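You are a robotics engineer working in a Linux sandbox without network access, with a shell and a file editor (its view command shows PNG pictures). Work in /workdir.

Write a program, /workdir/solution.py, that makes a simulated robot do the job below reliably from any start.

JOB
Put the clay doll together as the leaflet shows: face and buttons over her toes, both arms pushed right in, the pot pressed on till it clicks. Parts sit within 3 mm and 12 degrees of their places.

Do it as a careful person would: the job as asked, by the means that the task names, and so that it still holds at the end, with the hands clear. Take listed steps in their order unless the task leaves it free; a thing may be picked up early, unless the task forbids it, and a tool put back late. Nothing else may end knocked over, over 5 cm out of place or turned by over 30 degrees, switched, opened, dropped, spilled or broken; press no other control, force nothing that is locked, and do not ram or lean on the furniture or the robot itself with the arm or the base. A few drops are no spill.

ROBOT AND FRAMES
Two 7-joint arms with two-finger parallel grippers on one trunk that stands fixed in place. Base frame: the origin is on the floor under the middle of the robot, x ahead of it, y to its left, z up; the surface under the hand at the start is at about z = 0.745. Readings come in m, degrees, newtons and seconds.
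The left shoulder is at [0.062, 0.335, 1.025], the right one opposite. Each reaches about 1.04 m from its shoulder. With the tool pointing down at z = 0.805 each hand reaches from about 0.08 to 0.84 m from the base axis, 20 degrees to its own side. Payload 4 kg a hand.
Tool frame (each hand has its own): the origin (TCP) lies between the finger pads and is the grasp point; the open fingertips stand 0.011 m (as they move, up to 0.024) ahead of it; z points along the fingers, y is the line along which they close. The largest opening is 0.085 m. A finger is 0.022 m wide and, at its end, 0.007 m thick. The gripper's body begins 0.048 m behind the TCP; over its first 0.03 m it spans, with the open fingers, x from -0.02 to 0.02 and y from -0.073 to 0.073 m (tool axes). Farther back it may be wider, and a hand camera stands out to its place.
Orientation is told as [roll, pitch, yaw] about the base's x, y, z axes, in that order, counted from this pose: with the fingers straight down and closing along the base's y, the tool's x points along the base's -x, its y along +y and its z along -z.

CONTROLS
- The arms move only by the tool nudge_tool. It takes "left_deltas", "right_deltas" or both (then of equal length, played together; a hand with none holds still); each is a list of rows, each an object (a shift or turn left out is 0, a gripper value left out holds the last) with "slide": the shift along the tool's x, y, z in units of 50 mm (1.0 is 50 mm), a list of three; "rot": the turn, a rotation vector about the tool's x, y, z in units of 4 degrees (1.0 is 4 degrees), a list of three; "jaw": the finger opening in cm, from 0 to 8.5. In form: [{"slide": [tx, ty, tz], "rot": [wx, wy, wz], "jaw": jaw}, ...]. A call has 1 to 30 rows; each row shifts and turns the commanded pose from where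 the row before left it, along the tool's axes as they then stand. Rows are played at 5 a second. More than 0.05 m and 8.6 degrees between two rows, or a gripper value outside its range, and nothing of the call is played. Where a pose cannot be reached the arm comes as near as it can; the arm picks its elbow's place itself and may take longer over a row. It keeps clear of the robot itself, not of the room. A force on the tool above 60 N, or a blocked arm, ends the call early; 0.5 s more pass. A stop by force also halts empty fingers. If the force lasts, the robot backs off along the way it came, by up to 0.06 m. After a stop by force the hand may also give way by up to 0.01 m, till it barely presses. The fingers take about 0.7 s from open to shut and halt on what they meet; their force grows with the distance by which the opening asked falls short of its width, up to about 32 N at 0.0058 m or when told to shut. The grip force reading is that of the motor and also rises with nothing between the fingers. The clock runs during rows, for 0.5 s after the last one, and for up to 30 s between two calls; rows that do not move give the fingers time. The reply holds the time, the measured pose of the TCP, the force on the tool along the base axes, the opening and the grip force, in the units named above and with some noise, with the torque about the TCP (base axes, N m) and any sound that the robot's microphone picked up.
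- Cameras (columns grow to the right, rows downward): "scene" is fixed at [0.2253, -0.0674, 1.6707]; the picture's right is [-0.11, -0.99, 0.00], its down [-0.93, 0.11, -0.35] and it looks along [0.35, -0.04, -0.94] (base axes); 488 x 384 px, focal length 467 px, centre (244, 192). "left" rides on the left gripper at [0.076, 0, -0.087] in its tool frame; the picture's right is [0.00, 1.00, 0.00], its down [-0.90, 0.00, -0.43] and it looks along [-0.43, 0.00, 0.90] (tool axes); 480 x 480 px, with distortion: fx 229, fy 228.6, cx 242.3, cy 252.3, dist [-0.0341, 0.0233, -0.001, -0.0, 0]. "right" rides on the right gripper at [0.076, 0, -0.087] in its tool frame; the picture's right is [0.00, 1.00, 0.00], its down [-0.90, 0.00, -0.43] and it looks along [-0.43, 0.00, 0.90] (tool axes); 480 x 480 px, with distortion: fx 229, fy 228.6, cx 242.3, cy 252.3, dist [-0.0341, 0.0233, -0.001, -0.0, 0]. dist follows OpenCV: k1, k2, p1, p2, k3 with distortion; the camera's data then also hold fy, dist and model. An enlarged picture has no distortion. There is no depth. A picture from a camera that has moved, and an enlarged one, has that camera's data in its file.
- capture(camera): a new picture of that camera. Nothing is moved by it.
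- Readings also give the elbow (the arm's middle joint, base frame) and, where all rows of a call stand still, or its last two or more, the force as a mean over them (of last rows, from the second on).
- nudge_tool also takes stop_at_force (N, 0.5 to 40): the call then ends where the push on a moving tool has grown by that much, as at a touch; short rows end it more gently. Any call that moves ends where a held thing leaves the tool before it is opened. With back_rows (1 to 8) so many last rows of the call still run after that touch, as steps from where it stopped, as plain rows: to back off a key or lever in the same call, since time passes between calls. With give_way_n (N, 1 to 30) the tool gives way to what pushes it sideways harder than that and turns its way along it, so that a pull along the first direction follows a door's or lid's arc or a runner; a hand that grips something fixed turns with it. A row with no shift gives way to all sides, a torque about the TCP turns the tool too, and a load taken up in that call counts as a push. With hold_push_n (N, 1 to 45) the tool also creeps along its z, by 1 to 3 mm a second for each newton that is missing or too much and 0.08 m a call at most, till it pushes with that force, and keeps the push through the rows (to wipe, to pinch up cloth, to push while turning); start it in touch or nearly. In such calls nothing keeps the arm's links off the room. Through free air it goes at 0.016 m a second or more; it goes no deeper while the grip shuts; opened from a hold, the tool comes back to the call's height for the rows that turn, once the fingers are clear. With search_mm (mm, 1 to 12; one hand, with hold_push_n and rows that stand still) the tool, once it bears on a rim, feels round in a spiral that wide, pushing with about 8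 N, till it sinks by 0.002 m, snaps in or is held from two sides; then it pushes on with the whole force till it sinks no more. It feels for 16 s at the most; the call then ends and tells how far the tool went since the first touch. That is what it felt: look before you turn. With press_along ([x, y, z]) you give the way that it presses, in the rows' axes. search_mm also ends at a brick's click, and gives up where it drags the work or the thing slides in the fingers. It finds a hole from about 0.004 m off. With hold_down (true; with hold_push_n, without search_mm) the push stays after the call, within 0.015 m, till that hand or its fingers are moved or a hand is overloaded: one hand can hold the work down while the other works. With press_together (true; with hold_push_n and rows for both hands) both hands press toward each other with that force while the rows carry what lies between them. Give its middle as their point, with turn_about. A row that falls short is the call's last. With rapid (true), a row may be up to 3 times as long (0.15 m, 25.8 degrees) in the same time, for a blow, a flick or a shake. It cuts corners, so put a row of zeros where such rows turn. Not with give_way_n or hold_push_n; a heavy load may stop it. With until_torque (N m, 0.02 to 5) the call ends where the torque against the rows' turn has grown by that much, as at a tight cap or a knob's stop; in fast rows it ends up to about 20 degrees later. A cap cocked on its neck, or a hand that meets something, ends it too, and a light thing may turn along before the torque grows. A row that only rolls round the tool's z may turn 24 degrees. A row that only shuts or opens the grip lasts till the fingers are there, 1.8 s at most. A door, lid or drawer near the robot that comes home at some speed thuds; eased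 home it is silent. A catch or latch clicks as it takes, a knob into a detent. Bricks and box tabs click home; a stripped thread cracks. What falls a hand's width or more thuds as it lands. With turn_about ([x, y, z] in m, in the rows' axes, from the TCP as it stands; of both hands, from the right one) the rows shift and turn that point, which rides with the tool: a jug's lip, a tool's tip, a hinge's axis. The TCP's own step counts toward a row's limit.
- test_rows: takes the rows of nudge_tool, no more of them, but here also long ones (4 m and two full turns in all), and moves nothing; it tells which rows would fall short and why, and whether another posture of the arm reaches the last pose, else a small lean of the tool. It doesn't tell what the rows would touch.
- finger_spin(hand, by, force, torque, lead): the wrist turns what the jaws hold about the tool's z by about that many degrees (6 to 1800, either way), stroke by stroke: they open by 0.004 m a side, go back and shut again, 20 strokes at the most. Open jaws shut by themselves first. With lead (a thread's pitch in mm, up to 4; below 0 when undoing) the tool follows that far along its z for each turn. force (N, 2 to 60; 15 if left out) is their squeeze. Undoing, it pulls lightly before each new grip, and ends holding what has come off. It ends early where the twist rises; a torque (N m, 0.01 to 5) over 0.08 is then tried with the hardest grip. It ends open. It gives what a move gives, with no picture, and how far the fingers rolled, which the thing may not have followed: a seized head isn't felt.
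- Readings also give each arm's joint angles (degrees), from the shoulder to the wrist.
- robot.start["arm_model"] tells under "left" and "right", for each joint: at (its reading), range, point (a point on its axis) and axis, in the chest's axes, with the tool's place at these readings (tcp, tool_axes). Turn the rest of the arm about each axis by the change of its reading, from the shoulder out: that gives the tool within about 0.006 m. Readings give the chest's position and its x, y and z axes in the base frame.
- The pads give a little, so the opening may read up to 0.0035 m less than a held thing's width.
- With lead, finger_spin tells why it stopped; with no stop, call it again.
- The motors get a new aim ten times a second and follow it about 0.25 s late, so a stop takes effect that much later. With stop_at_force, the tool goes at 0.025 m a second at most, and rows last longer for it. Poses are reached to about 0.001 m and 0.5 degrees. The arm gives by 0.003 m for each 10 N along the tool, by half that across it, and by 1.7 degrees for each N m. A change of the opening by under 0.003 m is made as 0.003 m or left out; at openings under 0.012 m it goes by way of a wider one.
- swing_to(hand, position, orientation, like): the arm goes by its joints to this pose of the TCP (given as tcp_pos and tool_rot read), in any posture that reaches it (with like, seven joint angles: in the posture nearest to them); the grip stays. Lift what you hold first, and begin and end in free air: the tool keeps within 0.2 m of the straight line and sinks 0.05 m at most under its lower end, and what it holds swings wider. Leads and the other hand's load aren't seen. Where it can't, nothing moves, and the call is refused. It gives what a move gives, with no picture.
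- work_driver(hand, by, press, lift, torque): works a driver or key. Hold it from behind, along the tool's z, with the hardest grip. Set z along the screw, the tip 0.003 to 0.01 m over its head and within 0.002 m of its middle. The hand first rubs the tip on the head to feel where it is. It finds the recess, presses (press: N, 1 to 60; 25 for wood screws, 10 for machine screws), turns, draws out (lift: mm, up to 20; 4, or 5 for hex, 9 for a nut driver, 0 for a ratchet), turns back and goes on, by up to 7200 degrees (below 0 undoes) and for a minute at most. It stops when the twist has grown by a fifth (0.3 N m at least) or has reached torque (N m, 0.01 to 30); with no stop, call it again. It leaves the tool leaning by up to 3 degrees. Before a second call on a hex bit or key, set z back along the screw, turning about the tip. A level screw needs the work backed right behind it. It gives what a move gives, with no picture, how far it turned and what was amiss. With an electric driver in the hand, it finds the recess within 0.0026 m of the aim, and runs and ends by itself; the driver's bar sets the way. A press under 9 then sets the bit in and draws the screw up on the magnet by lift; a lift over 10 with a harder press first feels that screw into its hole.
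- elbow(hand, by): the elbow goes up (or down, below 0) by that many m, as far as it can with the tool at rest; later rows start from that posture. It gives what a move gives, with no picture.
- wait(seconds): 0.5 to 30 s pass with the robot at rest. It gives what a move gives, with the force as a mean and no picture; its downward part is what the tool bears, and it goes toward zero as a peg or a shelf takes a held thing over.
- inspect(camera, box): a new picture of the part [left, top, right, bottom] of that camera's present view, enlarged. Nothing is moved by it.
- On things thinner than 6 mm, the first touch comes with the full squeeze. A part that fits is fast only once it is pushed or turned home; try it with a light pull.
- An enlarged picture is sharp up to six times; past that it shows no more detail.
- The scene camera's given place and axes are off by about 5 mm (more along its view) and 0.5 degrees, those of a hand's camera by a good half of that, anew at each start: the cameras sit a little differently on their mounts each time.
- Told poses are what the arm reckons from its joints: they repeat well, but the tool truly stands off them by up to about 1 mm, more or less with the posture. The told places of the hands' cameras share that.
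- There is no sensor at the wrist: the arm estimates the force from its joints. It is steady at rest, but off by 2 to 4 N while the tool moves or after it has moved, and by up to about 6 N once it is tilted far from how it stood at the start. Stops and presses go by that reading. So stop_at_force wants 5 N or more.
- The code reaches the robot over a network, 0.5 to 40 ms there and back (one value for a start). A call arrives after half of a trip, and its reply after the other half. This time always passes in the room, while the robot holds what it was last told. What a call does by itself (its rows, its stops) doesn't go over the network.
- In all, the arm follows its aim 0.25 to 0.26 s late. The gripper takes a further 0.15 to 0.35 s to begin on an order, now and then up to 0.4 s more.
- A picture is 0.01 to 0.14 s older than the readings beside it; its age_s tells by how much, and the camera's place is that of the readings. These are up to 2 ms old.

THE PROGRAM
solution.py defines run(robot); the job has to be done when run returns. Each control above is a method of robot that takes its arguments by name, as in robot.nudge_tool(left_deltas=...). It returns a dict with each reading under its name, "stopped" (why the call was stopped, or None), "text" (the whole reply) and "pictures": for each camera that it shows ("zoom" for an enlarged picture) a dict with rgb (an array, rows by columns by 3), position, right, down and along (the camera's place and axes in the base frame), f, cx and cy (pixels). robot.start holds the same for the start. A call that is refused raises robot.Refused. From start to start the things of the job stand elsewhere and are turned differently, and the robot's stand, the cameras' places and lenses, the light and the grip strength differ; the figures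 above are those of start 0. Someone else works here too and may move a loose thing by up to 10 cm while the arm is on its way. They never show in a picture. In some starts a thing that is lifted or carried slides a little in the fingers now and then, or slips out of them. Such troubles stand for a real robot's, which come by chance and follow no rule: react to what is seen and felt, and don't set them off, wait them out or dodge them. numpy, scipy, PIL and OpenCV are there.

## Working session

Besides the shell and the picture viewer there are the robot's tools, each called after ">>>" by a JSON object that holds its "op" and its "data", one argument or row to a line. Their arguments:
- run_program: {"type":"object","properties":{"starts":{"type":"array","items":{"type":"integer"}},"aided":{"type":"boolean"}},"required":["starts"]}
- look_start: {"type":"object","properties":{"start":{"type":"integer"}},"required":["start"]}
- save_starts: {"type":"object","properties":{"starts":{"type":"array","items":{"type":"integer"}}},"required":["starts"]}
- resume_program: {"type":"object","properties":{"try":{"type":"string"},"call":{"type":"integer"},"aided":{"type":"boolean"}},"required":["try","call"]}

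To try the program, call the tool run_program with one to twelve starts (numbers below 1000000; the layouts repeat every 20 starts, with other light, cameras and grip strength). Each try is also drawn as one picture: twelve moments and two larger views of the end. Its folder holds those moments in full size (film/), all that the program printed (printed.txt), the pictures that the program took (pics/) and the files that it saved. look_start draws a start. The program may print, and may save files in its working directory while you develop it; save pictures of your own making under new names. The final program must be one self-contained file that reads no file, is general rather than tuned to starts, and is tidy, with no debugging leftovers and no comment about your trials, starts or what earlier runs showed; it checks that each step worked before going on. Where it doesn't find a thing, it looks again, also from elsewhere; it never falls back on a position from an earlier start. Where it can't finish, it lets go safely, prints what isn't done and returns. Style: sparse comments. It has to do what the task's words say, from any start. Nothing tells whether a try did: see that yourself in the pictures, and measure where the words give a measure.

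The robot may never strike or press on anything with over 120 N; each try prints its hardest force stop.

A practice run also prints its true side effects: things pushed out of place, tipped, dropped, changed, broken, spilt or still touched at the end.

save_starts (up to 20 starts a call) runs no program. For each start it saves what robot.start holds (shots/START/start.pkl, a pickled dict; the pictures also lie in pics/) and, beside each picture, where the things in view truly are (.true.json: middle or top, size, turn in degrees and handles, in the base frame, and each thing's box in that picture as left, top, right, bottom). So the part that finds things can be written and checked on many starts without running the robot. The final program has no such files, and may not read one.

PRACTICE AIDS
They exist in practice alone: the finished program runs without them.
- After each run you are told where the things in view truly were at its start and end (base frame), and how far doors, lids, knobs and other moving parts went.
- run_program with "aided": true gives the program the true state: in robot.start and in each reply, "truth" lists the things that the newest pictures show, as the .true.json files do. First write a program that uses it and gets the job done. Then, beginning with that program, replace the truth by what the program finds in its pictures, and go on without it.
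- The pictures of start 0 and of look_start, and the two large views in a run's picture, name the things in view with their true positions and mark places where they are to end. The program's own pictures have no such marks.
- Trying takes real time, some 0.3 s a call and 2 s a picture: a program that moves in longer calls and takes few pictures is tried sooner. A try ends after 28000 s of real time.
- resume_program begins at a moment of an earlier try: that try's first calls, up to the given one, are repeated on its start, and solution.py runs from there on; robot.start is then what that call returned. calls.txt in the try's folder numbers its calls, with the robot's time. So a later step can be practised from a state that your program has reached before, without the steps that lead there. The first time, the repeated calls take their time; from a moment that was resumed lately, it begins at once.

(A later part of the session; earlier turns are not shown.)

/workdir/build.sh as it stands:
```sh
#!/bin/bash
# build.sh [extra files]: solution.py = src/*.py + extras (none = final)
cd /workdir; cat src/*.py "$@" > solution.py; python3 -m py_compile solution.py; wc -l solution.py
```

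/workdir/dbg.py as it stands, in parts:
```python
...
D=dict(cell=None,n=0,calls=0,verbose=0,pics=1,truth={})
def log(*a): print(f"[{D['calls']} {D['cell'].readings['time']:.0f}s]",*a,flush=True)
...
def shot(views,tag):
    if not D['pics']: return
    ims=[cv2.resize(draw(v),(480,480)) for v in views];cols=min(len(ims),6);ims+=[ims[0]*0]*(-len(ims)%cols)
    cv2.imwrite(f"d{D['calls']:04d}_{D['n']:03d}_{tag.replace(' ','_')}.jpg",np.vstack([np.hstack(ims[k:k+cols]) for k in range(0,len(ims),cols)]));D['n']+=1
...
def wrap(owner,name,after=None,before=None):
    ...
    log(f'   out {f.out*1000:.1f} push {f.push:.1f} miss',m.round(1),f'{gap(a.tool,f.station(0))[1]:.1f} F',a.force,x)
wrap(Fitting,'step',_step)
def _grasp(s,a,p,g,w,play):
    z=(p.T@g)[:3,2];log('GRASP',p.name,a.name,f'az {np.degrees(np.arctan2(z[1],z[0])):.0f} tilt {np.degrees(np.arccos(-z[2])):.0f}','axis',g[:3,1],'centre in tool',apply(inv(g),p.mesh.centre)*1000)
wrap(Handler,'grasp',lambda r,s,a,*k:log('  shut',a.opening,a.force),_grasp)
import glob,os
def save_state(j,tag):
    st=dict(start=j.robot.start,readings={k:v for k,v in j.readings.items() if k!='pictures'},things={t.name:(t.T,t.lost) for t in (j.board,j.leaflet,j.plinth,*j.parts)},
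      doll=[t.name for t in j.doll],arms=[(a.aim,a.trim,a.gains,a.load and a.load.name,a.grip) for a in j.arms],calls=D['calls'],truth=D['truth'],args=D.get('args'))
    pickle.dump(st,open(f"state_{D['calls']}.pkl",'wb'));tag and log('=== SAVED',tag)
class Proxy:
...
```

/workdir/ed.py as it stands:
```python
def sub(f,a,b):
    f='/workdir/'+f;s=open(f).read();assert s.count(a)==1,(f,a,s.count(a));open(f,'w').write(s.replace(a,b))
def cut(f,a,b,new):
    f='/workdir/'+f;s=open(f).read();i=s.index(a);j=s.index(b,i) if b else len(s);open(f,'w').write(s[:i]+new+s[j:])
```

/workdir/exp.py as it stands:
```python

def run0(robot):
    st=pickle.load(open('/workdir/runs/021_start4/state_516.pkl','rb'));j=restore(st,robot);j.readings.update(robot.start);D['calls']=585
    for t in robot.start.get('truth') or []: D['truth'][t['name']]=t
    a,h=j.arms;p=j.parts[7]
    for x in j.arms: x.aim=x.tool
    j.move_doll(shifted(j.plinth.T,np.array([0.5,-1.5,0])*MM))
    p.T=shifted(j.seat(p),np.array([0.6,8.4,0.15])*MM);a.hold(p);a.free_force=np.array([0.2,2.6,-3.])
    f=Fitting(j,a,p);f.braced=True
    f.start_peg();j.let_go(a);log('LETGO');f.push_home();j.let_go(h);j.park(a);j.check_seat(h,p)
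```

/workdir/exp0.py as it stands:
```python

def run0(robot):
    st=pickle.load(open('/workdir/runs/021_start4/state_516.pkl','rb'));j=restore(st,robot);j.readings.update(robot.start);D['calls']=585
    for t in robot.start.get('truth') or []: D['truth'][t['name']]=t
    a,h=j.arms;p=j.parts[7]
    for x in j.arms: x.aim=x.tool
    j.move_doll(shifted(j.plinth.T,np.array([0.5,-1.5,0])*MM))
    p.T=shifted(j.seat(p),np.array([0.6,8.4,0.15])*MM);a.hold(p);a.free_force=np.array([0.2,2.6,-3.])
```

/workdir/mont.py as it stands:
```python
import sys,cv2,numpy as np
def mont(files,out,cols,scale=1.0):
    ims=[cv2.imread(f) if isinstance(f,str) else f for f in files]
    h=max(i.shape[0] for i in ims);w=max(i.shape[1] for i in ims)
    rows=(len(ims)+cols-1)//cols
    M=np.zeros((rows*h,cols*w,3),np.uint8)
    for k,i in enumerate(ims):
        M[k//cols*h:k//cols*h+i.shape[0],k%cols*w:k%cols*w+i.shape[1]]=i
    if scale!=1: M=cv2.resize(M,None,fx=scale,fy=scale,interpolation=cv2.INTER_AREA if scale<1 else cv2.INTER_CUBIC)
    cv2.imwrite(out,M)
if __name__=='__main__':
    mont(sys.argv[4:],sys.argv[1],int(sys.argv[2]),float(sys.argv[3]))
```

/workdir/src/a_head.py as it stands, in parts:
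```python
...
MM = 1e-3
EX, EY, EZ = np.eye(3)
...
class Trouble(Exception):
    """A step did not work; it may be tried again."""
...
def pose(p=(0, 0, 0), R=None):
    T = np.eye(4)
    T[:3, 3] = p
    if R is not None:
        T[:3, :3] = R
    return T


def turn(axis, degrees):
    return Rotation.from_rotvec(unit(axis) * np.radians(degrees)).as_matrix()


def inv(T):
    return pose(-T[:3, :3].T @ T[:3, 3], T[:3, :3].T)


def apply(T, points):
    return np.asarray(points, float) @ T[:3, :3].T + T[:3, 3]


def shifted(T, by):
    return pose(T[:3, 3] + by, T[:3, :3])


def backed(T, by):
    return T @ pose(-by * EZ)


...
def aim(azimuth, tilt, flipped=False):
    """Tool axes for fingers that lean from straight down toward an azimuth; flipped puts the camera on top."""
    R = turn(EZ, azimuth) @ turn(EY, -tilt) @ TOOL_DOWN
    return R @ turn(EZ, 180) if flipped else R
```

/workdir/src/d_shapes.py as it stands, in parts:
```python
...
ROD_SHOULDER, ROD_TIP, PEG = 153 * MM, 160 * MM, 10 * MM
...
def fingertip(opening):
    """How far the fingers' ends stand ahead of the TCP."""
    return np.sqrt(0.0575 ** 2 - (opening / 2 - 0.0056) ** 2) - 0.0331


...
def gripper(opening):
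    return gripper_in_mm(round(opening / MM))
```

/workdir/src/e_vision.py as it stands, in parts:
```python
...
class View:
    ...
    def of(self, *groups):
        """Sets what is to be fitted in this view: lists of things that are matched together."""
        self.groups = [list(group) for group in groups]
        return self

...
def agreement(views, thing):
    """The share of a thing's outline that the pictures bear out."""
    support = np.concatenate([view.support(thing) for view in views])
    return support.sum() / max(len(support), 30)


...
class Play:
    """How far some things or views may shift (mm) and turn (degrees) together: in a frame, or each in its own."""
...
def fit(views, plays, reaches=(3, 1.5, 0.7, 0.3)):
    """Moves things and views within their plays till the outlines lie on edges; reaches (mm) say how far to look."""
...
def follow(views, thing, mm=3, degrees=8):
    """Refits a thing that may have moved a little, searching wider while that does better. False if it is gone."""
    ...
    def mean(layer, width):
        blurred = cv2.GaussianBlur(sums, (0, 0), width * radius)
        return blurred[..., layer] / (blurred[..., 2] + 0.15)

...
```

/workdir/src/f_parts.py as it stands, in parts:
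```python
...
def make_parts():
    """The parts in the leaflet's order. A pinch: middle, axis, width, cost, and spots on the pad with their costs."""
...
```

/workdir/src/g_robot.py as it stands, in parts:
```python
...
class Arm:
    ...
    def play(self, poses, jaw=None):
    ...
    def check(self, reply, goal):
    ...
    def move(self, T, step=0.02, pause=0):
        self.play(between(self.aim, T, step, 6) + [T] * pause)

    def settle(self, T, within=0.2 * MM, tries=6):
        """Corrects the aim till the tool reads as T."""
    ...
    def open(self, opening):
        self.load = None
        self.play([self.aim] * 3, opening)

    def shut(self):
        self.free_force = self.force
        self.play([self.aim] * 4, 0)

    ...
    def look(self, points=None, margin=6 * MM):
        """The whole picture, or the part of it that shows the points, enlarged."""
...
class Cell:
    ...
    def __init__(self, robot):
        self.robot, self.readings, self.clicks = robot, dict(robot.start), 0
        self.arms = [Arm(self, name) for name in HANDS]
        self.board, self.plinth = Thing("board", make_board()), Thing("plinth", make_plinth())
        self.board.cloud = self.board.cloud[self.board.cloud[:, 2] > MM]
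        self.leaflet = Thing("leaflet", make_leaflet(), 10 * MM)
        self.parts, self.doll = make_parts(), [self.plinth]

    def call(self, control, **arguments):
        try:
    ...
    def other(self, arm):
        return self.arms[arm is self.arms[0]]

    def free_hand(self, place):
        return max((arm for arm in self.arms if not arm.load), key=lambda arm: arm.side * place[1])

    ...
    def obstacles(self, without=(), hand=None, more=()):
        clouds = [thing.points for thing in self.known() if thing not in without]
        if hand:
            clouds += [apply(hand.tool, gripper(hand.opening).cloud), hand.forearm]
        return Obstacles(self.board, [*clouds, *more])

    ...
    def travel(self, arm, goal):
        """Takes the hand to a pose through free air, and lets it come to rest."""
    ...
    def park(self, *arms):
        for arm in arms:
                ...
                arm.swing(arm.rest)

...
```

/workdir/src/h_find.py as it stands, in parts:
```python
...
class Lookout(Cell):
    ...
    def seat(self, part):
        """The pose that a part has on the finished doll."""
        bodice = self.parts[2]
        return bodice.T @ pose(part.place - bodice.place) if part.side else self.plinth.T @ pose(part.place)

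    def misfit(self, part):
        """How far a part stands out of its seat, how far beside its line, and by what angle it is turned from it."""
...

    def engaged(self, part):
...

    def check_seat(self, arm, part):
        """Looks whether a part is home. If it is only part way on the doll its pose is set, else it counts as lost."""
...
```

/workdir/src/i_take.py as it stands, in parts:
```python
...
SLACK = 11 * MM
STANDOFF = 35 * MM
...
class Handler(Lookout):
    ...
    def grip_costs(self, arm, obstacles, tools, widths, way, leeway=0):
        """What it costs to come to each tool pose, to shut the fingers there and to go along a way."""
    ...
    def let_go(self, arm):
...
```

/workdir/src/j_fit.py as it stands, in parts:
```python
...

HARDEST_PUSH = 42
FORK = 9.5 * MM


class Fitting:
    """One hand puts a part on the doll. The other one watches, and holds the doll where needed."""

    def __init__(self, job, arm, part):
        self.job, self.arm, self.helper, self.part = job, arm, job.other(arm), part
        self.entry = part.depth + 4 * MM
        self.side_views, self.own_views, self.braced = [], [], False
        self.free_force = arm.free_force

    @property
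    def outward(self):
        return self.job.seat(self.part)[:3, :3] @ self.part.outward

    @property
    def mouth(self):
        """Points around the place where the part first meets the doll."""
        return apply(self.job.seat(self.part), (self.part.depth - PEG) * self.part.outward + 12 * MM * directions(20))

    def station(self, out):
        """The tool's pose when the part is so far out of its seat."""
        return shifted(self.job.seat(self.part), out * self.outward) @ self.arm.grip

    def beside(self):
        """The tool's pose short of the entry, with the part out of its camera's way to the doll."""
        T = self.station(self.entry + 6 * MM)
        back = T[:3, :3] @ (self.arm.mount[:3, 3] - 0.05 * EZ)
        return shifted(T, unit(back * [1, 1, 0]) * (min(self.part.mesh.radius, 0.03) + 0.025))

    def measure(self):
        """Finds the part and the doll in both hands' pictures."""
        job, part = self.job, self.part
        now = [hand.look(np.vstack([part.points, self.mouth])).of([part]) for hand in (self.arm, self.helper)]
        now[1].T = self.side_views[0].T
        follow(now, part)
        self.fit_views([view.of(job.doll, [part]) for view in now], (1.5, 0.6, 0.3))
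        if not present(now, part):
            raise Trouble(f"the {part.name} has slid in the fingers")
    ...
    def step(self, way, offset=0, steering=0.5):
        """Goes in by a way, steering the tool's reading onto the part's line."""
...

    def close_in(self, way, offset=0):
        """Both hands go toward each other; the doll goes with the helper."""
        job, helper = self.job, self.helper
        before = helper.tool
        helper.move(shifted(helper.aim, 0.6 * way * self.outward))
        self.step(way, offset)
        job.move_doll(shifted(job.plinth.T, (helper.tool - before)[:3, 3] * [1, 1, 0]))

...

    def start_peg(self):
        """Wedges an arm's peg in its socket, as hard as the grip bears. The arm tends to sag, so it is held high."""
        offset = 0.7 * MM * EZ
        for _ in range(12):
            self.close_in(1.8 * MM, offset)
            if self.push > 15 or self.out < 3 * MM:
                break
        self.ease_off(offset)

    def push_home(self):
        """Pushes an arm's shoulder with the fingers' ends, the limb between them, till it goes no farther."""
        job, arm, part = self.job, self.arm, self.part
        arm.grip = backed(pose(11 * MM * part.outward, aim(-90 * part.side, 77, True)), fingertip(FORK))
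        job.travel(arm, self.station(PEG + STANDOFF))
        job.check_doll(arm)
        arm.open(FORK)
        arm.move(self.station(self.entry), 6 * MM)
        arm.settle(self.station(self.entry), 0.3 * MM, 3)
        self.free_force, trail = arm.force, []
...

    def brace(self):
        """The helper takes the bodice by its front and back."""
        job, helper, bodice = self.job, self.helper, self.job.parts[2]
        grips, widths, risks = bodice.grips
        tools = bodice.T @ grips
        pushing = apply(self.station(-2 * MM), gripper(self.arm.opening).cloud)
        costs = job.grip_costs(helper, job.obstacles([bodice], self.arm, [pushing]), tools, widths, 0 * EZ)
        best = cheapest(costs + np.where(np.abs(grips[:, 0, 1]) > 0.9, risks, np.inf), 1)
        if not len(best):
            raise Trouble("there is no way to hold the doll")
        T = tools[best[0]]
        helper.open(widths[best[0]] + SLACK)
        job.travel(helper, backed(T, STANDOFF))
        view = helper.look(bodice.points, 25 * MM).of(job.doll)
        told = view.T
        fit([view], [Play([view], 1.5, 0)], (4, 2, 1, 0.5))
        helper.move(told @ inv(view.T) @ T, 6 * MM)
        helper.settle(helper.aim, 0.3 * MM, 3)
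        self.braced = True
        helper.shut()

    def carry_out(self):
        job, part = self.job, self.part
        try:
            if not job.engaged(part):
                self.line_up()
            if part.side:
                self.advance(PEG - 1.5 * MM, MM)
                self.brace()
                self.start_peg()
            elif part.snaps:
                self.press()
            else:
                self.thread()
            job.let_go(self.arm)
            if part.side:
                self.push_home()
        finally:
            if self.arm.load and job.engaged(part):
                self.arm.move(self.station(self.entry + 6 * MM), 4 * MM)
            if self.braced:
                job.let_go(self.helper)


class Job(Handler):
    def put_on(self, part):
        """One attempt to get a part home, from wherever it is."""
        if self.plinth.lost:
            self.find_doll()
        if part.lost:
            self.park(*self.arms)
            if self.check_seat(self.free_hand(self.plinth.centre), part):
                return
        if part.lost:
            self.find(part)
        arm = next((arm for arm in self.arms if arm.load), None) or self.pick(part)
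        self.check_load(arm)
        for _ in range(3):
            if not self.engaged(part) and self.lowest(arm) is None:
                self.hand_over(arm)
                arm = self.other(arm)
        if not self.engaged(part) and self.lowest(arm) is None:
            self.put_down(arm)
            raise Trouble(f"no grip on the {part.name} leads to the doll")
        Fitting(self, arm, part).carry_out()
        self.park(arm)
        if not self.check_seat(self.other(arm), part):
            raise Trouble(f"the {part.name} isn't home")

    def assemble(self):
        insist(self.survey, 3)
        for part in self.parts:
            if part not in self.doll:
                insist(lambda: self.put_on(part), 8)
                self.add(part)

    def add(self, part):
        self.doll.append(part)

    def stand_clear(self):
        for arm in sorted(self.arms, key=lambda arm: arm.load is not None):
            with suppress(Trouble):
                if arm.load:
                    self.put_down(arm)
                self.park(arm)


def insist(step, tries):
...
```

```bash
cd /workdir; ls runs | tail -1; ./lg $(ls runs | tail -1) 600 9999 | sed -E 's/bod.* t([0-9]) rel/t\1 rel/'
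```

```text
026_start4
[601 878s] out 4.7 push 16.7 miss [0.4 0. 1.] 1.0 F [-0.2 19.3 0.] t0 rel [0. 29. 33.] H [-3.5 -12.3 1.6] tilt 1 yaw 0 w 13.6 by 1
[603 880s] out 4.5 push 8.0 miss [0.2 0. 0.5] 0.8 F [1.2 10.6 -0.9] t0 rel [0. 29. 33.] H [-2.9 -7. 0.7] tilt 2 yaw 0 w 13.6 by 1
[605 881s] out 5.0 push 3.2 miss [-0.5 -0. 0.7] 0.7 F [1.5 5.8 -3.3] t0 rel [0. 30. 33.] H [-1.9 -3.1 0.] tilt 2 yaw 0 w 13.6 by 1
[607 882s] out 4.6 push 2.3 miss [-0.3 -0. 0.9] 0.6 F [2.1 4.9 -3.4] t0 rel [0. 29. 33.] H [-1.9 -1.8 0.2] tilt 2 yaw 0 w 13.6 by 2
[609 886s] LETGO
[612 891s] travel left [527.5 60.04 853.31] az -89 tilt 77 cam 1.0 [-42. 91. -70. 100. -4. 30. 107.] [8. -15. 21. 0. -44. 11. 36.] [0.75]
[613 891s] present 0.61 1.00 plinth [528.58 -34.76 754.65] [0.05 0.05 0.36] d[-0.35 -0.82 -0.35] yaw 0.0 tilt 0
[619 899s] out 12.4 push 0.2 miss [-0.7 -0. 0.6] 0.3 F [1.3 1.8 -3.8] t0 rel [0. 30. 33.] H [-0.9 0.8 0.] tilt 2 yaw -1 w 8.8 by 1
[620 900s] out 11.1 push 0.3 miss [0.2 0. -0.5] 0.3 F [1.4 1.9 -3.9] t0 rel [0. 30. 33.] H [-0.9 0.9 -0.2] tilt 2 yaw -1 w 8.8 by 1
[621 901s] out 10.0 push 0.5 miss [0.2 0. 0.5] 0.3 F [1.1 2.1 -3.9] t0 rel [0. 30. 33.] H [-0.9 1. -0.1] tilt 2 yaw -1 w 8.8 by 1
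[622 902s] out 8.3 push -0.0 miss [0.1 0. -0.4] 0.3 F [1. 1.6 -3.6] t0 rel [0. 30. 33.] H [-0.9 1.1 -0.3] tilt 2 yaw -1 w 8.8 by 1
[623 902s] out 7.0 push 0.6 miss [-0.2 -0. -0.7] 0.4 F [1.5 2.2 -3.8] t0 rel [0. 30. 33.] H [-1.1 1. -0.2] tilt 2 yaw 0 w 8.8 by 1
[624 903s] out 5.9 push 1.5 miss [0.8 0. 0.1] 0.4 F [0.3 3.1 -3.9] t0 rel [0. 30. 33.] H [-1.1 0.6 -0.3] tilt 2 yaw -1 w 8.8 by 1
[625 904s] out 5.1 push 3.0 miss [0.4 0. 0.1] 0.4 F [0.7 4.6 -4.1] t0 rel [0. 30. 33.] H [-1.2 -0.1 0.] tilt 2 yaw -1 w 8.8 by -0
[626 904s] out 4.3 push 4.8 miss [0.3 0. 0.3] 0.5 F [0.6 6.4 -3.6] t0 rel [0. 30. 33.] H [-1.5 -1.2 0.2] tilt 2 yaw -1 w 8.8 by -0
[627 905s] out 3.8 push 6.3 miss [0.8 0. 0.7] 0.4 F [0.4 7.9 -3.3] t0 rel [0. 30. 33.] H [-1.7 -1.9 0.4] tilt 2 yaw -2 w 9.2 by -1
[629 906s] out 3.2 push 8.6 miss [1.4 0. 0.4] 0.5 F [1.7 10.2 -3.4] t0 rel [1. 30. 33.] H [-2. -3.9 0.5] tilt 2 yaw -5 w 9.2 by -1
[631 908s] out 2.9 push 10.3 miss [1.9 0. 0.3] 0.6 F [1.8 11.9 -3.3] t0 rel [1. 30. 33.] H [-2.7 -5.5 0.6] tilt 3 yaw -7 w 9.5 by -1
[633 909s] out 2.2 push 12.7 miss [2. 0. 0.2] 0.7 F [2.4 14.3 -3.] t0 rel [2. 30. 33.] H [-3.4 -7.8 1.4] tilt 3 yaw -7 w 10.0 by -1
[635 911s] out 1.8 push 14.5 miss [1.9 0. -0.1] 1.0 F [3.1 16.1 -2.9] t0 rel [2. 31. 33.] H [-3.3 -9.4 1.3] tilt 4 yaw -8 w 10.4 by -1
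[637 912s] out 0.7 push 16.1 miss [1.2 0. -0.5] 1.0 F [3.1 17.7 -3.1] t0 rel [1. 31. 32.] H [-4.3 -12.3 2.1] tilt 6 yaw -4 w 11.6 by -1
[639 914s] out -0.6 push 17.5 miss [1.1 0. -0.5] 1.1 F [3.2 19.1 -3.6] t0 rel [1. 31. 32.] H [-4.7 -13.6 2.3] tilt 7 yaw -3 w 11.6 by -1
[641 915s] out -0.0 push 21.0 miss [1. 0. -0.5] 1.3 F [3.4 22.6 -3.5] t0 rel [1. 31. 32.] H [-4.8 -16.5 3.1] tilt 6 yaw -3 w 11.6 by -1
[643 917s] out -0.6 push 23.4 miss [1. 0. 0.2] 1.5 F [2.9 25. -3.5] t1 rel [1. 30. 33.] H [-5.7 -19.2 4.5] tilt 6 yaw -3 w 11.6 by -1
[645 918s] out -1.4 push 26.4 miss [1.1 0. 0.7] 1.6 F [1.9 28. -2.5] t2 rel [1. 30. 32.] H [-5.7 -21.2 4.5] tilt 5 yaw -2 w 11.6 by -1
[647 920s] out -1.1 push 28.8 miss [1.2 0. 0.8] 1.7 F [1.9 30.4 -1.2] t2 rel [1. 29. 33.] H [-5.9 -23.5 4.5] tilt 5 yaw -1 w 12.1 by -1
[649 921s] out -1.5 push 31.9 miss [0.9 0. 1.3] 1.8 F [2.2 33.5 -0.8] t2 rel [0. 29. 33.] H [-6. -25.5 6.1] tilt 4 yaw -1 w 12.1 by -1
[651 923s] out -2.5 push 33.6 miss [0.8 0. 1.2] 1.7 F [2.1 35.2 0.9] t2 rel [1. 28. 33.] H [-6.4 -27.1 6.] tilt 4 yaw -1 w 12.1 by -1
[653 924s] out -9.1 push 26.5 miss [-2.2 -0. 4.] 1.4 F [3. 28.2 7.1] t4 rel [-1. 26. 35.] H [-4.4 -18.5 2.6] tilt 1 yaw -1 w 12.1 by -7
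[655 926s] out -13.3 push 12.6 miss [-2.8 -0. 2.5] 1.2 F [3.4 14.3 7.7] t3 rel [-1. 26. 34.] H [-3.8 -7.6 0.4] tilt 2 yaw -1 w 12.1 by -11
[657 928s] out -14.3 push 6.5 miss [-2.8 -0. 1.3] 1.0 F [3.8 8.2 7.] t2 rel [-2. 26. 34.] H [-2.8 -1.9 0.] tilt 3 yaw -1 w 12.1 by -12
[659 929s] out -14.0 push 3.4 miss [-1.2 -0. 0.8] 0.9 F [2.9 5.1 7.5] t1 rel [-2. 27. 33.] H [-3.1 0.7 -0.3] tilt 4 yaw -1 w 12.1 by -12
[661 930s] out -14.4 push 0.9 miss [-1.2 -0. 0.6] 1.0 F [3.3 2.6 8.3] t1 rel [-2. 27. 33.] H [-3.5 2.8 -1.7] tilt 4 yaw -1 w 11.6 by -13
[662 932s] ! nudge_tool {'stopped': 'stopped in row 5 (left hand): the held thing left the tool; the commanded pose is now the measured one'}
[662 932s] TROUBLE in play : stopped in row 5 (left hand): the held thing left the tool; the commanded pose is now the measured one
Traceback (most recent call last):
 File "solution.py", line 1958, in run
 try: run0(robot)
 ~~~~^^^^^^^
 File "solution.py", line 1972, in run0
 f.start_peg();j.let_go(a);log('LETGO');f.push_home();j.let_go(h);j.park(a);j.check_seat(h,p)
 ~~~~~~~~~~~^^
 File "solution.py", line 1749, in push_home
 arm.move(shifted(arm.aim, STANDOFF * self.outward), 8 * MM)
 ~~~~~~~~^^^^^^^^^^^^^^^^^^^^^^^^^^^^^^^^^^^^^^^^^^^^^^^^^^^
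 File "solution.py", line 929, in move
 self.play(between(self.aim, T, step, 6) + [T] * pause)
 ~~~~~~~~~^^^^^^^^^^^^^^^^^^^^^^^^^^^^^^^^^^^^^^^^^^^^^
 File "solution.py", line 1882, in g
 try: r=f(*a,**k)
 ~^^^^^^^^
 File "solution.py", line 917, in play
 self.check(reply, batch[-1])
 ~~~~~~~~~~^^^^^^^^^^^^^^^^^^
 File "solution.py", line 926, in check
 raise Trouble(fault)
<run_path>.Trouble: stopped in row 5 (left hand): the held thing left the tool; the commanded pose is now the measured one
```

```bash
cd /workdir && python3 - <<'E'
s=open('exp0.py').read()
open('exp.py','w').write(s+'''    f=Fitting(j,a,p);f.braced=True;off=0.6*MM*EZ
    for k in range(5):
        while f.push<14: f.close_in(min(5,max(1.5,0.7*(14.5-f.push)))*MM,off)
        A=a.aim;log('WIGGLE')
        a.play([shifted(A,2*MM*np.sin(np.pi/2*n)*EZ) for n in range(1,17)])
        f.step(0,off)
        if f.out<-1*MM: break
''')
E
./build.sh dbg.py exp.py
```

```text
1977 solution.py
```

>>> {"op": "resume_program", "data": {
  "try": "021_start4",
  "call": 585,
  "aided": true
}}

```text
start 4: the program ran to its end; ended at 895 s after 18 calls; force stops 0; side effects: dl bodice is still touched; dl arm up is still touched; picture: runs/027_start4/film.png
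truly, at the start (base frame, m): doll skirt middle [0.578, 0.09, 0.788], turned -90.0 degrees; doll belt middle [0.473, 0.17, 0.767], turned -90.0 degrees; doll bodice middle [0.578, 0.17, 0.779], turned -90.0 degrees; doll necklace middle [0.473, 0.09, 0.766], turned -90.0 degrees; doll head middle [0.635, -0.11, 0.772], turned 95.0 degrees; head pad middle [0.473, -0.24, 0.766], turned -90.0 degrees; raised arm middle [0.578, -0.214, 0.83], turned -90.0 degrees; lowered arm middle [0.57, -0.253, 0.789], turned -90.0 degrees; doll pot middle [0.514, -0.132, 0.767], turned -101.0 degrees; doll plinth middle [0.528, -0.035, 0.835], turned -90.0 degrees; orange t-shirt middle [0.671, 0.404, 0.777], its own corners (two of the hem, then the upper outer ends) [[0.592, 0.4, 0.746], [0.664, 0.408, 0.746], [0.72, 0.306, 0.746], [0.616, 0.481, 0.746]], the middle of its top edge [0.755, 0.382, 0.75], 20% lying open; doll board middle [0.528, -0.035, 0.778], turned -90.0 degrees; doll leaflet middle [0.801, 0.031, 0.878], turned -95.0 degrees
truly, at the end (base frame, m): doll skirt middle [0.53, -0.036, 0.794], turned -90.0 degrees; doll belt middle [0.53, -0.036, 0.823], turned -90.0 degrees; doll bodice middle [0.53, -0.036, 0.843], turned -90.0 degrees; doll necklace middle [0.53, -0.037, 0.862], turned -90.0 degrees; doll head middle [0.534, -0.037, 0.883], turned -90.0 degrees; head pad middle [0.53, -0.037, 0.903], turned -90.0 degrees; raised arm middle [0.53, -0.006, 0.876], turned -90.0 degrees; doll pot middle [0.53, -0.036, 0.92], turned -107.0 degrees; doll plinth middle [0.53, -0.036, 0.835], turned -90.0 degrees; doll board middle [0.528, -0.035, 0.778], turned -90.0 degrees; doll leaflet middle [0.801, 0.031, 0.878], turned -95.0 degrees; orange t-shirt middle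 [0.671, 0.404, 0.777], its own corners (two of the hem, then the upper outer ends) [[0.592, 0.4, 0.746], [0.664, 0.408, 0.746], [0.72, 0.306, 0.746], [0.616, 0.481, 0.746]], the middle of its top edge [0.755, 0.382, 0.75], 20% lying open
 123s
```

```bash
cd /workdir; ls runs | tail -1; ./lg $(ls runs | tail -1) 0 9999 | sed -E 's/bod.* t([0-9]) rel/t\1 rel/'
```

```text
027_start4
[587 868s] out 7.5 push 7.4 miss [0.9 0. 0.7] 0.6 F [0.9 10. -1.9] t0 rel [0. 32. 33.] H [-2.3 -3.6 1.3] tilt 1 yaw -1 w 13.6 by 1
[589 870s] out 6.9 push 14.8 miss [1.3 0. 0.8] 0.8 F [-0.5 17.4 1.] t0 rel [1. 33. 33.] H [-2.9 -9. 1.7] tilt 1 yaw 0 w 13.6 by 0
[589 870s] WIGGLE
[590 874s] l run0 16 [529.8 10. 860.4] off [1.23 5.8 0.09] 0.7 F [1.3 13. -1.5] w 0.0136
[591 874s] out 4.8 push 10.5 miss [0.2 0. 0.4] 0.7 F [1.1 13.1 -1.5] t0 rel [0. 30. 33.] H [-2.7 -8.4 1.2] tilt 3 yaw -1 w 13.6 by 1
[593 876s] out 4.7 push 15.2 miss [0.4 0. 0.5] 0.9 F [0.1 17.8 -0.5] t0 rel [1. 30. 33.] H [-3.1 -11. 1.8] tilt 3 yaw -1 w 13.6 by 1
[593 876s] WIGGLE
[594 879s] l run0 16 [530.2 9.5 860.2] off [1.81 8.12 -0.35] 0.8 F [0.9 17.8 -0.6] w 0.0136
[595 880s] out 4.2 push 15.0 miss [0.7 0. 0.2] 0.9 F [0.8 17.6 -0.3] t0 rel [0. 31. 33.] H [-3. -11.6 1.9] tilt 3 yaw 0 w 13.6 by 0
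[595 880s] WIGGLE
[596 884s] l run0 16 [530.5 9.3 860.2] off [2.4 7.93 -0.56] 0.9 F [1. 17.7 -0.4] w 0.0136
[597 884s] out 4.1 push 14.3 miss [0.8 0. 0.2] 1.0 F [1.9 16.9 -0.7] t0 rel [0. 31. 33.] H [-3.5 -12.4 2.2] tilt 3 yaw -1 w 13.6 by 0
[597 884s] WIGGLE
[598 888s] l run0 16 [530.4 9.7 860.2] off [2.73 8.33 -0.78] 0.9 F [2.2 16.9 -1.1] w 0.0136
[599 889s] out 4.3 push 13.8 miss [0.8 0. 0.3] 1.0 F [2.3 16.4 -2.6] t0 rel [0. 30. 33.] H [-3.3 -11.9 2.] tilt 3 yaw -1 w 13.6 by 1
[601 890s] out 4.2 push 16.2 miss [0.8 0. 0.4] 1.1 F [2.3 18.8 -2.] t0 rel [0. 30. 33.] H [-4. -13.2 1.9] tilt 3 yaw -1 w 13.6 by 1
[601 890s] WIGGLE
[602 894s] l run0 16 [530.5 9.3 860.3] off [3.58 9.45 -1.07] 1.1 F [2.3 17.6 -2.4] w 0.0136
[603 895s] out 4.1 push 14.2 miss [0.6 0. 0.4] 1.2 F [3.4 16.9 -3.1] t1 rel [0. 30. 33.] H [-3.9 -13.1 2.2] tilt 3 yaw 0 w 13.6 by 1
```

```bash
cd /workdir; ls runs/00[1-3]*/pics | head -60; ls start0/pics; ls *.png /tmp/*.png 2>/dev/null | head -20
```

```text
runs/002_start1/pics:
000_left.json
000_left.png
000_right.json
000_right.png
000_scene.json
000_scene.png
001_zoom.json
001_zoom.png
002_zoom.json
002_zoom.png
003_zoom.json
003_zoom.png
004_zoom.json
004_zoom.png
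006_right.json
006_right.png
007_zoom.json
007_zoom.png
008_zoom.json
008_zoom.png
009_zoom.json
009_zoom.png
010_zoom.json
010_zoom.png

runs/003_start2/pics:
000_left.json
000_left.png
000_right.json
000_right.png
000_scene.json
000_scene.png
004_left.json
004_left.png
005_zoom.json
005_zoom.png
006_zoom.json
006_zoom.png
007_zoom.json
007_zoom.png
008_zoom.json
008_zoom.png
012_left.json
012_left.png
013_scene.json
013_scene.png
014_zoom.json
014_zoom.png
015_zoom.json
015_zoom.png
016_zoom.json
016_zoom.png
017_zoom.json
017_zoom.png
022_left.json
022_left.png
023_zoom.json
023_zoom.png
028_zoom.json
000_left.json
000_left.png
000_right.json
000_right.png
000_scene.json
000_scene.png
/tmp/b.png
```

```bash
cd /workdir && ./py mont.py /tmp/a.png 4 0.8 runs/002_start1/pics/00[1-4]_zoom.png runs/002_start1/pics/00[7-9]_zoom.png runs/002_start1/pics/010_zoom.png
```

```text
(no output)
```

View /tmp/a.png

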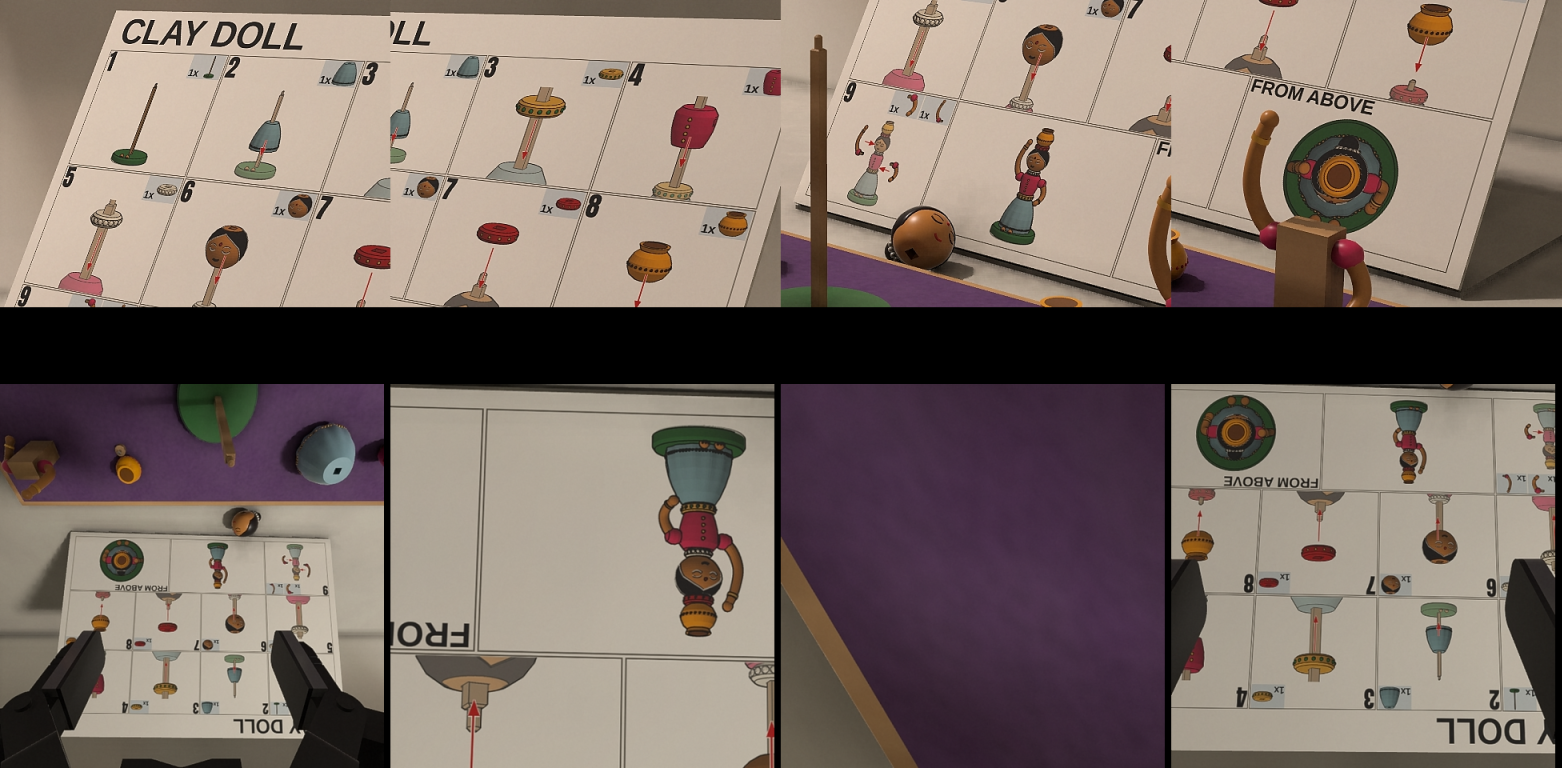

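```bash
cd /workdir && python3 - <<'E'
from ed import *
f='src/j_fit.py'
cut(f,'HARDEST_PUSH = 42','class Fitting:','''HARDEST_PUSH = 42


class Squeeze:
    """Both hands close in on the doll from her sides. They share the way as given, so that she stays where she is."""

    def __init__(self, job, shares, lifts=0):
        self.job, self.shares = job, np.array(shares) / sum(shares)
        self.inward = np.array([-arm.side * job.bodice.T[:3, 1] for arm in job.arms])
        self.start = self.tips + np.outer(lifts, EZ)

    @property
    def tips(self):
        return np.array([apply(arm.tool, 20 * MM * EZ) for arm in self.job.arms])

    @property
    def gain(self):
        return ((self.tips - self.start) * self.inward).sum()

    @property
    def push(self):
        return (np.array([arm.free_force - arm.force for arm in self.job.arms]) * self.inward).sum() / 2

    def close_in(self, way, wiggle=0):
        job, rows = self.job, {}
        misses = self.start + self.gain * self.shares[:, None] * self.inward - self.tips
        for arm, miss, inward, share in zip(job.arms, misses, self.inward, self.shares):
            goal = shifted(arm.aim, miss / 2 + way * inward)
            circle = [shifted(goal, share * wiggle * turn(inward, a) @ EZ) for a in range(0, 360, 72) if wiggle]
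            rows[f"{arm.name}_deltas"], arm.aim = arm.rows(circle + [goal]), goal
        reply = job.call("nudge_tool", **rows)
        for arm in job.arms:
            arm.check(reply, arm.aim)

    def ease_off(self):
        for _ in range(6):
            if self.push > 2.5:
                self.close_in(-0.3 * MM * self.push)


''')
cut(f,'    def close_in(self, way, offset=0):','    def brace(self):','''    def start_peg(self):
        """Works an arm's peg into its socket as far as the grip on the smooth clay bears."""
        def slip():
            held = self.part.T
            follow([self.arm.look(self.part.points).of([self.part])], self.part, 2)
            return (self.part.T - held)[:3, 3] @ self.outward

        holding = np.array([arm is self.arm for arm in self.job.arms])
        squeeze, before = Squeeze(self.job, holding, 0.5 * MM * holding), slip()
        for _ in range(15):
            squeeze.close_in(1.5 * MM, 2 * MM * (squeeze.push > 6 and squeeze.gain < 3 * MM))
            if squeeze.push > 14 or squeeze.gain > PEG:
                break
        squeeze.ease_off()
        if squeeze.gain + before - slip() < 1.8 * MM:
            raise Trouble(f"the {self.part.name}'s peg won't go in")

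''')
cut(f,'    def brace(self):','    def carry_out','''    def brace(self):
        """The helper takes the bodice by its front and back."""
        job, helper = self.job, self.helper
        grips, widths, risks = job.bodice.grips
        k = np.flatnonzero(np.abs(grips[:, 0, 1]) > 0.9)
        tools, width = job.bodice.T @ grips[k], widths[k[0]]
        pushing = apply(self.station(-2 * MM), gripper(self.arm.opening).cloud)
        costs = job.grip_costs(helper, job.obstacles([job.bodice], self.arm, [pushing]), tools, widths[k], 0 * EZ)
        if np.isinf(costs).all():
            raise Trouble("there is no way to hold the doll")
        job.come_to_doll(helper, tools[(costs + risks[k]).argmin()], width + SLACK)
        self.braced = True
        helper.shut()

''')
sub(f,'''            if part.side:
                self.push_home()
''','')
sub(f,'''class Job(Handler):
''','''class Job(Handler):
    def come_to_doll(self, arm, T, opening):
        """Takes a hand to a pose at the doll, as its own camera sees her."""
        arm.open(opening)
        self.travel(arm, backed(T, STANDOFF))
        view = arm.look(self.bodice.points, 25 * MM).of(self.doll)
        told = view.T
        fit([view], [Play([view], 1.5, 0)], (4, 2, 1, 0.5))
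        if np.mean([agreement([view], thing) for thing in self.doll[1:6:2]]) < 0.35:
            self.plinth.lost = True
            raise Trouble("the doll isn't where it was")
        arm.move(told @ inv(view.T) @ T, 6 * MM)
        arm.settle(arm.aim, 0.3 * MM, 3)
        arm.free_force = arm.force

    def press_arms(self, least):
        """Presses both arms home. One hand holds the raised limb behind the shoulder, the other pushes with shut fingers."""
        outs = [max(self.misfit(part)[0], 0.5 * MM) for part in self.parts[-2:]]
        at_doll = []
        try:
            for arm, part, (out, up), opening in zip(self.arms, self.parts[-2:], ((12.5, 2), (13, 7.5)), (0.02, 0)):
                ball = apply(part.T, 6 * MM * part.outward)
                grip = pose(((out - 6) * part.outward + up * EZ) * MM, aim(-90 * part.side, 77, True))
                self.come_to_doll(arm, backed(pose(ball, self.bodice.T[:3, :3]) @ grip, fingertip(5 * MM)), opening)
                at_doll.append(arm)
            self.arms[0].shut()
            squeeze, gains = Squeeze(self, np.add(outs, [0, 1.5 * MM])), []
            for _ in range(35):
                squeeze.close_in(1.8 * MM)
                gains.append(squeeze.gain)
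                stalled = len(gains) > 3 and gains[-1] - gains[-4] < 0.5 * MM and gains[-1] > sum(outs)
                if squeeze.push > (least if stalled else HARDEST_PUSH) or gains[-1] > sum(outs) + 8 * MM:
                    break
            squeeze.ease_off()
        finally:
            for arm in at_doll[::-1]:
                self.let_go(arm)

''')
sub(f,'''            if self.check_seat(self.free_hand(self.plinth.centre), part):
                return
''','''            if self.stays_on(self.free_hand(self.plinth.centre), part):
                return
''')
sub(f,'''        if not self.check_seat(self.other(arm), part):
            raise Trouble(f"the {part.name} isn't home")
''','''        if not self.stays_on(self.other(arm), part):
            raise Trouble(f"the {part.name} isn't home")

    def stays_on(self, arm, part):
        """Whether a part is home; of an arm, whether it sticks in its socket."""
        return self.check_seat(arm, part) or bool(part.side) and self.engaged(part)

    def finish(self):
        self.press_arms(25)
        self.park(*self.arms)
        arm = self.free_hand(self.plinth.centre)
        for part in self.parts[-3:]:
            if not self.check_seat(arm, part):
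                raise Trouble(f"the {part.name} isn't home")
''')
sub(f,'''                self.add(part)

''','''                self.add(part)
        insist(self.finish, 1)

''')
sub('src/g_robot.py','''        self.parts, self.doll = make_parts(), [self.plinth]
''','''        self.parts, self.doll = make_parts(), [self.plinth]
        self.bodice = self.parts[2]
''')
sub('src/h_find.py','''        bodice = self.parts[2]
        return bodice.T @ pose(part.place - bodice.place) if''','''        return self.bodice.T @ pose(part.place - self.bodice.place) if''')
sub('dbg.py','''wrap(Fitting,'step',_step)
''','''wrap(Fitting,'step',_step)
def _close(r,q,way,wiggle=0):
    j=q.job;x='';T=D['truth']
    if T:
        b=T['doll bodice'];x=f"t{b['tilt']} y{b['yaw']+90:.0f} "+' '.join(f"{np.subtract(T[n]['centre'],b['centre'])*1000} t{T[n]['tilt']} y{T[n]['yaw']-b['yaw']:.0f}" for n in('raised arm','lowered arm') if np.linalg.norm(np.subtract(T[n]['centre'],b['centre']))<.07)
    log(f"   gain {q.gain*1000:.1f} push {q.push:.1f}{'~' if wiggle else ''}",*((q.tips-q.start)*1000).round(1),*[f'{a.opening*1000:.1f}' for a in j.arms],x)
wrap(Squeeze,'close_in',_close)
wrap(globals(),'agreement',lambda r,views,t:sys._getframe(3).f_code.co_name=='come_to_doll' and (log('  come',t.name,round(r,2)),t.name=='head' and shot(views,'come')))
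''')
s=open('exp0.py').read()
open('exp.py','w').write(s+'''    h.free_force=np.array([-1.3,1.,-1.5]);f=Fitting(j,a,p);f.braced=True
    f.start_peg();j.let_go(a);j.let_go(h);j.park(a);j.stays_on(h,p);j.add(p);j.assemble();j.stand_clear()
''')
E
python3 --version; ./build.sh dbg.py exp.py
```

```text
Python 3.13.15
2031 solution.py
```

>>> {"op": "resume_program", "data": {
  "try": "021_start4",
  "call": 585,
  "aided": true
}}

```text
start 4: the program ran to its end; ended at 1110 s after 167 calls; force stops 0; side effects: none; picture: runs/028_start4/film.png
truly, at the start (base frame, m): doll skirt middle [0.578, 0.09, 0.788], turned -90.0 degrees; doll belt middle [0.473, 0.17, 0.767], turned -90.0 degrees; doll bodice middle [0.578, 0.17, 0.779], turned -90.0 degrees; doll necklace middle [0.473, 0.09, 0.766], turned -90.0 degrees; doll head middle [0.635, -0.11, 0.772], turned 95.0 degrees; head pad middle [0.473, -0.24, 0.766], turned -90.0 degrees; raised arm middle [0.578, -0.214, 0.83], turned -90.0 degrees; lowered arm middle [0.57, -0.253, 0.789], turned -90.0 degrees; doll pot middle [0.514, -0.132, 0.767], turned -101.0 degrees; doll plinth middle [0.528, -0.035, 0.835], turned -90.0 degrees; orange t-shirt middle [0.671, 0.404, 0.777], its own corners (two of the hem, then the upper outer ends) [[0.592, 0.4, 0.746], [0.664, 0.408, 0.746], [0.72, 0.306, 0.746], [0.616, 0.481, 0.746]], the middle of its top edge [0.755, 0.382, 0.75], 20% lying open; doll board middle [0.528, -0.035, 0.778], turned -90.0 degrees; doll leaflet middle [0.801, 0.031, 0.878], turned -95.0 degrees
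truly, at the end (base frame, m): doll skirt middle [0.526, -0.037, 0.794], turned -91.0 degrees; doll belt middle [0.526, -0.037, 0.823], turned -90.0 degrees; doll bodice middle [0.526, -0.037, 0.843], turned -90.0 degrees; doll necklace middle [0.526, -0.037, 0.862], turned -90.0 degrees; doll head middle [0.531, -0.037, 0.883], turned -90.0 degrees; head pad middle [0.526, -0.037, 0.903], turned -90.0 degrees; raised arm middle [0.526, -0.012, 0.876], turned -90.0 degrees; lowered arm middle [0.518, -0.06, 0.835], turned -87.0 degrees; doll pot middle [0.526, -0.037, 0.92], turned -108.0 degrees; doll plinth middle [0.526, -0.037, 0.835], turned -91.0 degrees; orange t-shirt middle [0.671, 0.404, 0.777], its own corners (two of the hem, then the upper outer ends) [[0.592, 0.4, 0.746], [0.664, 0.408, 0.746], [0.72, 0.306, 0.746], [0.616, 0.481, 0.746]], the middle of its top edge [0.755, 0.382, 0.75], 20% lying open; doll board middle [0.528, -0.035, 0.778], turned -90.0 degrees
 520s
```

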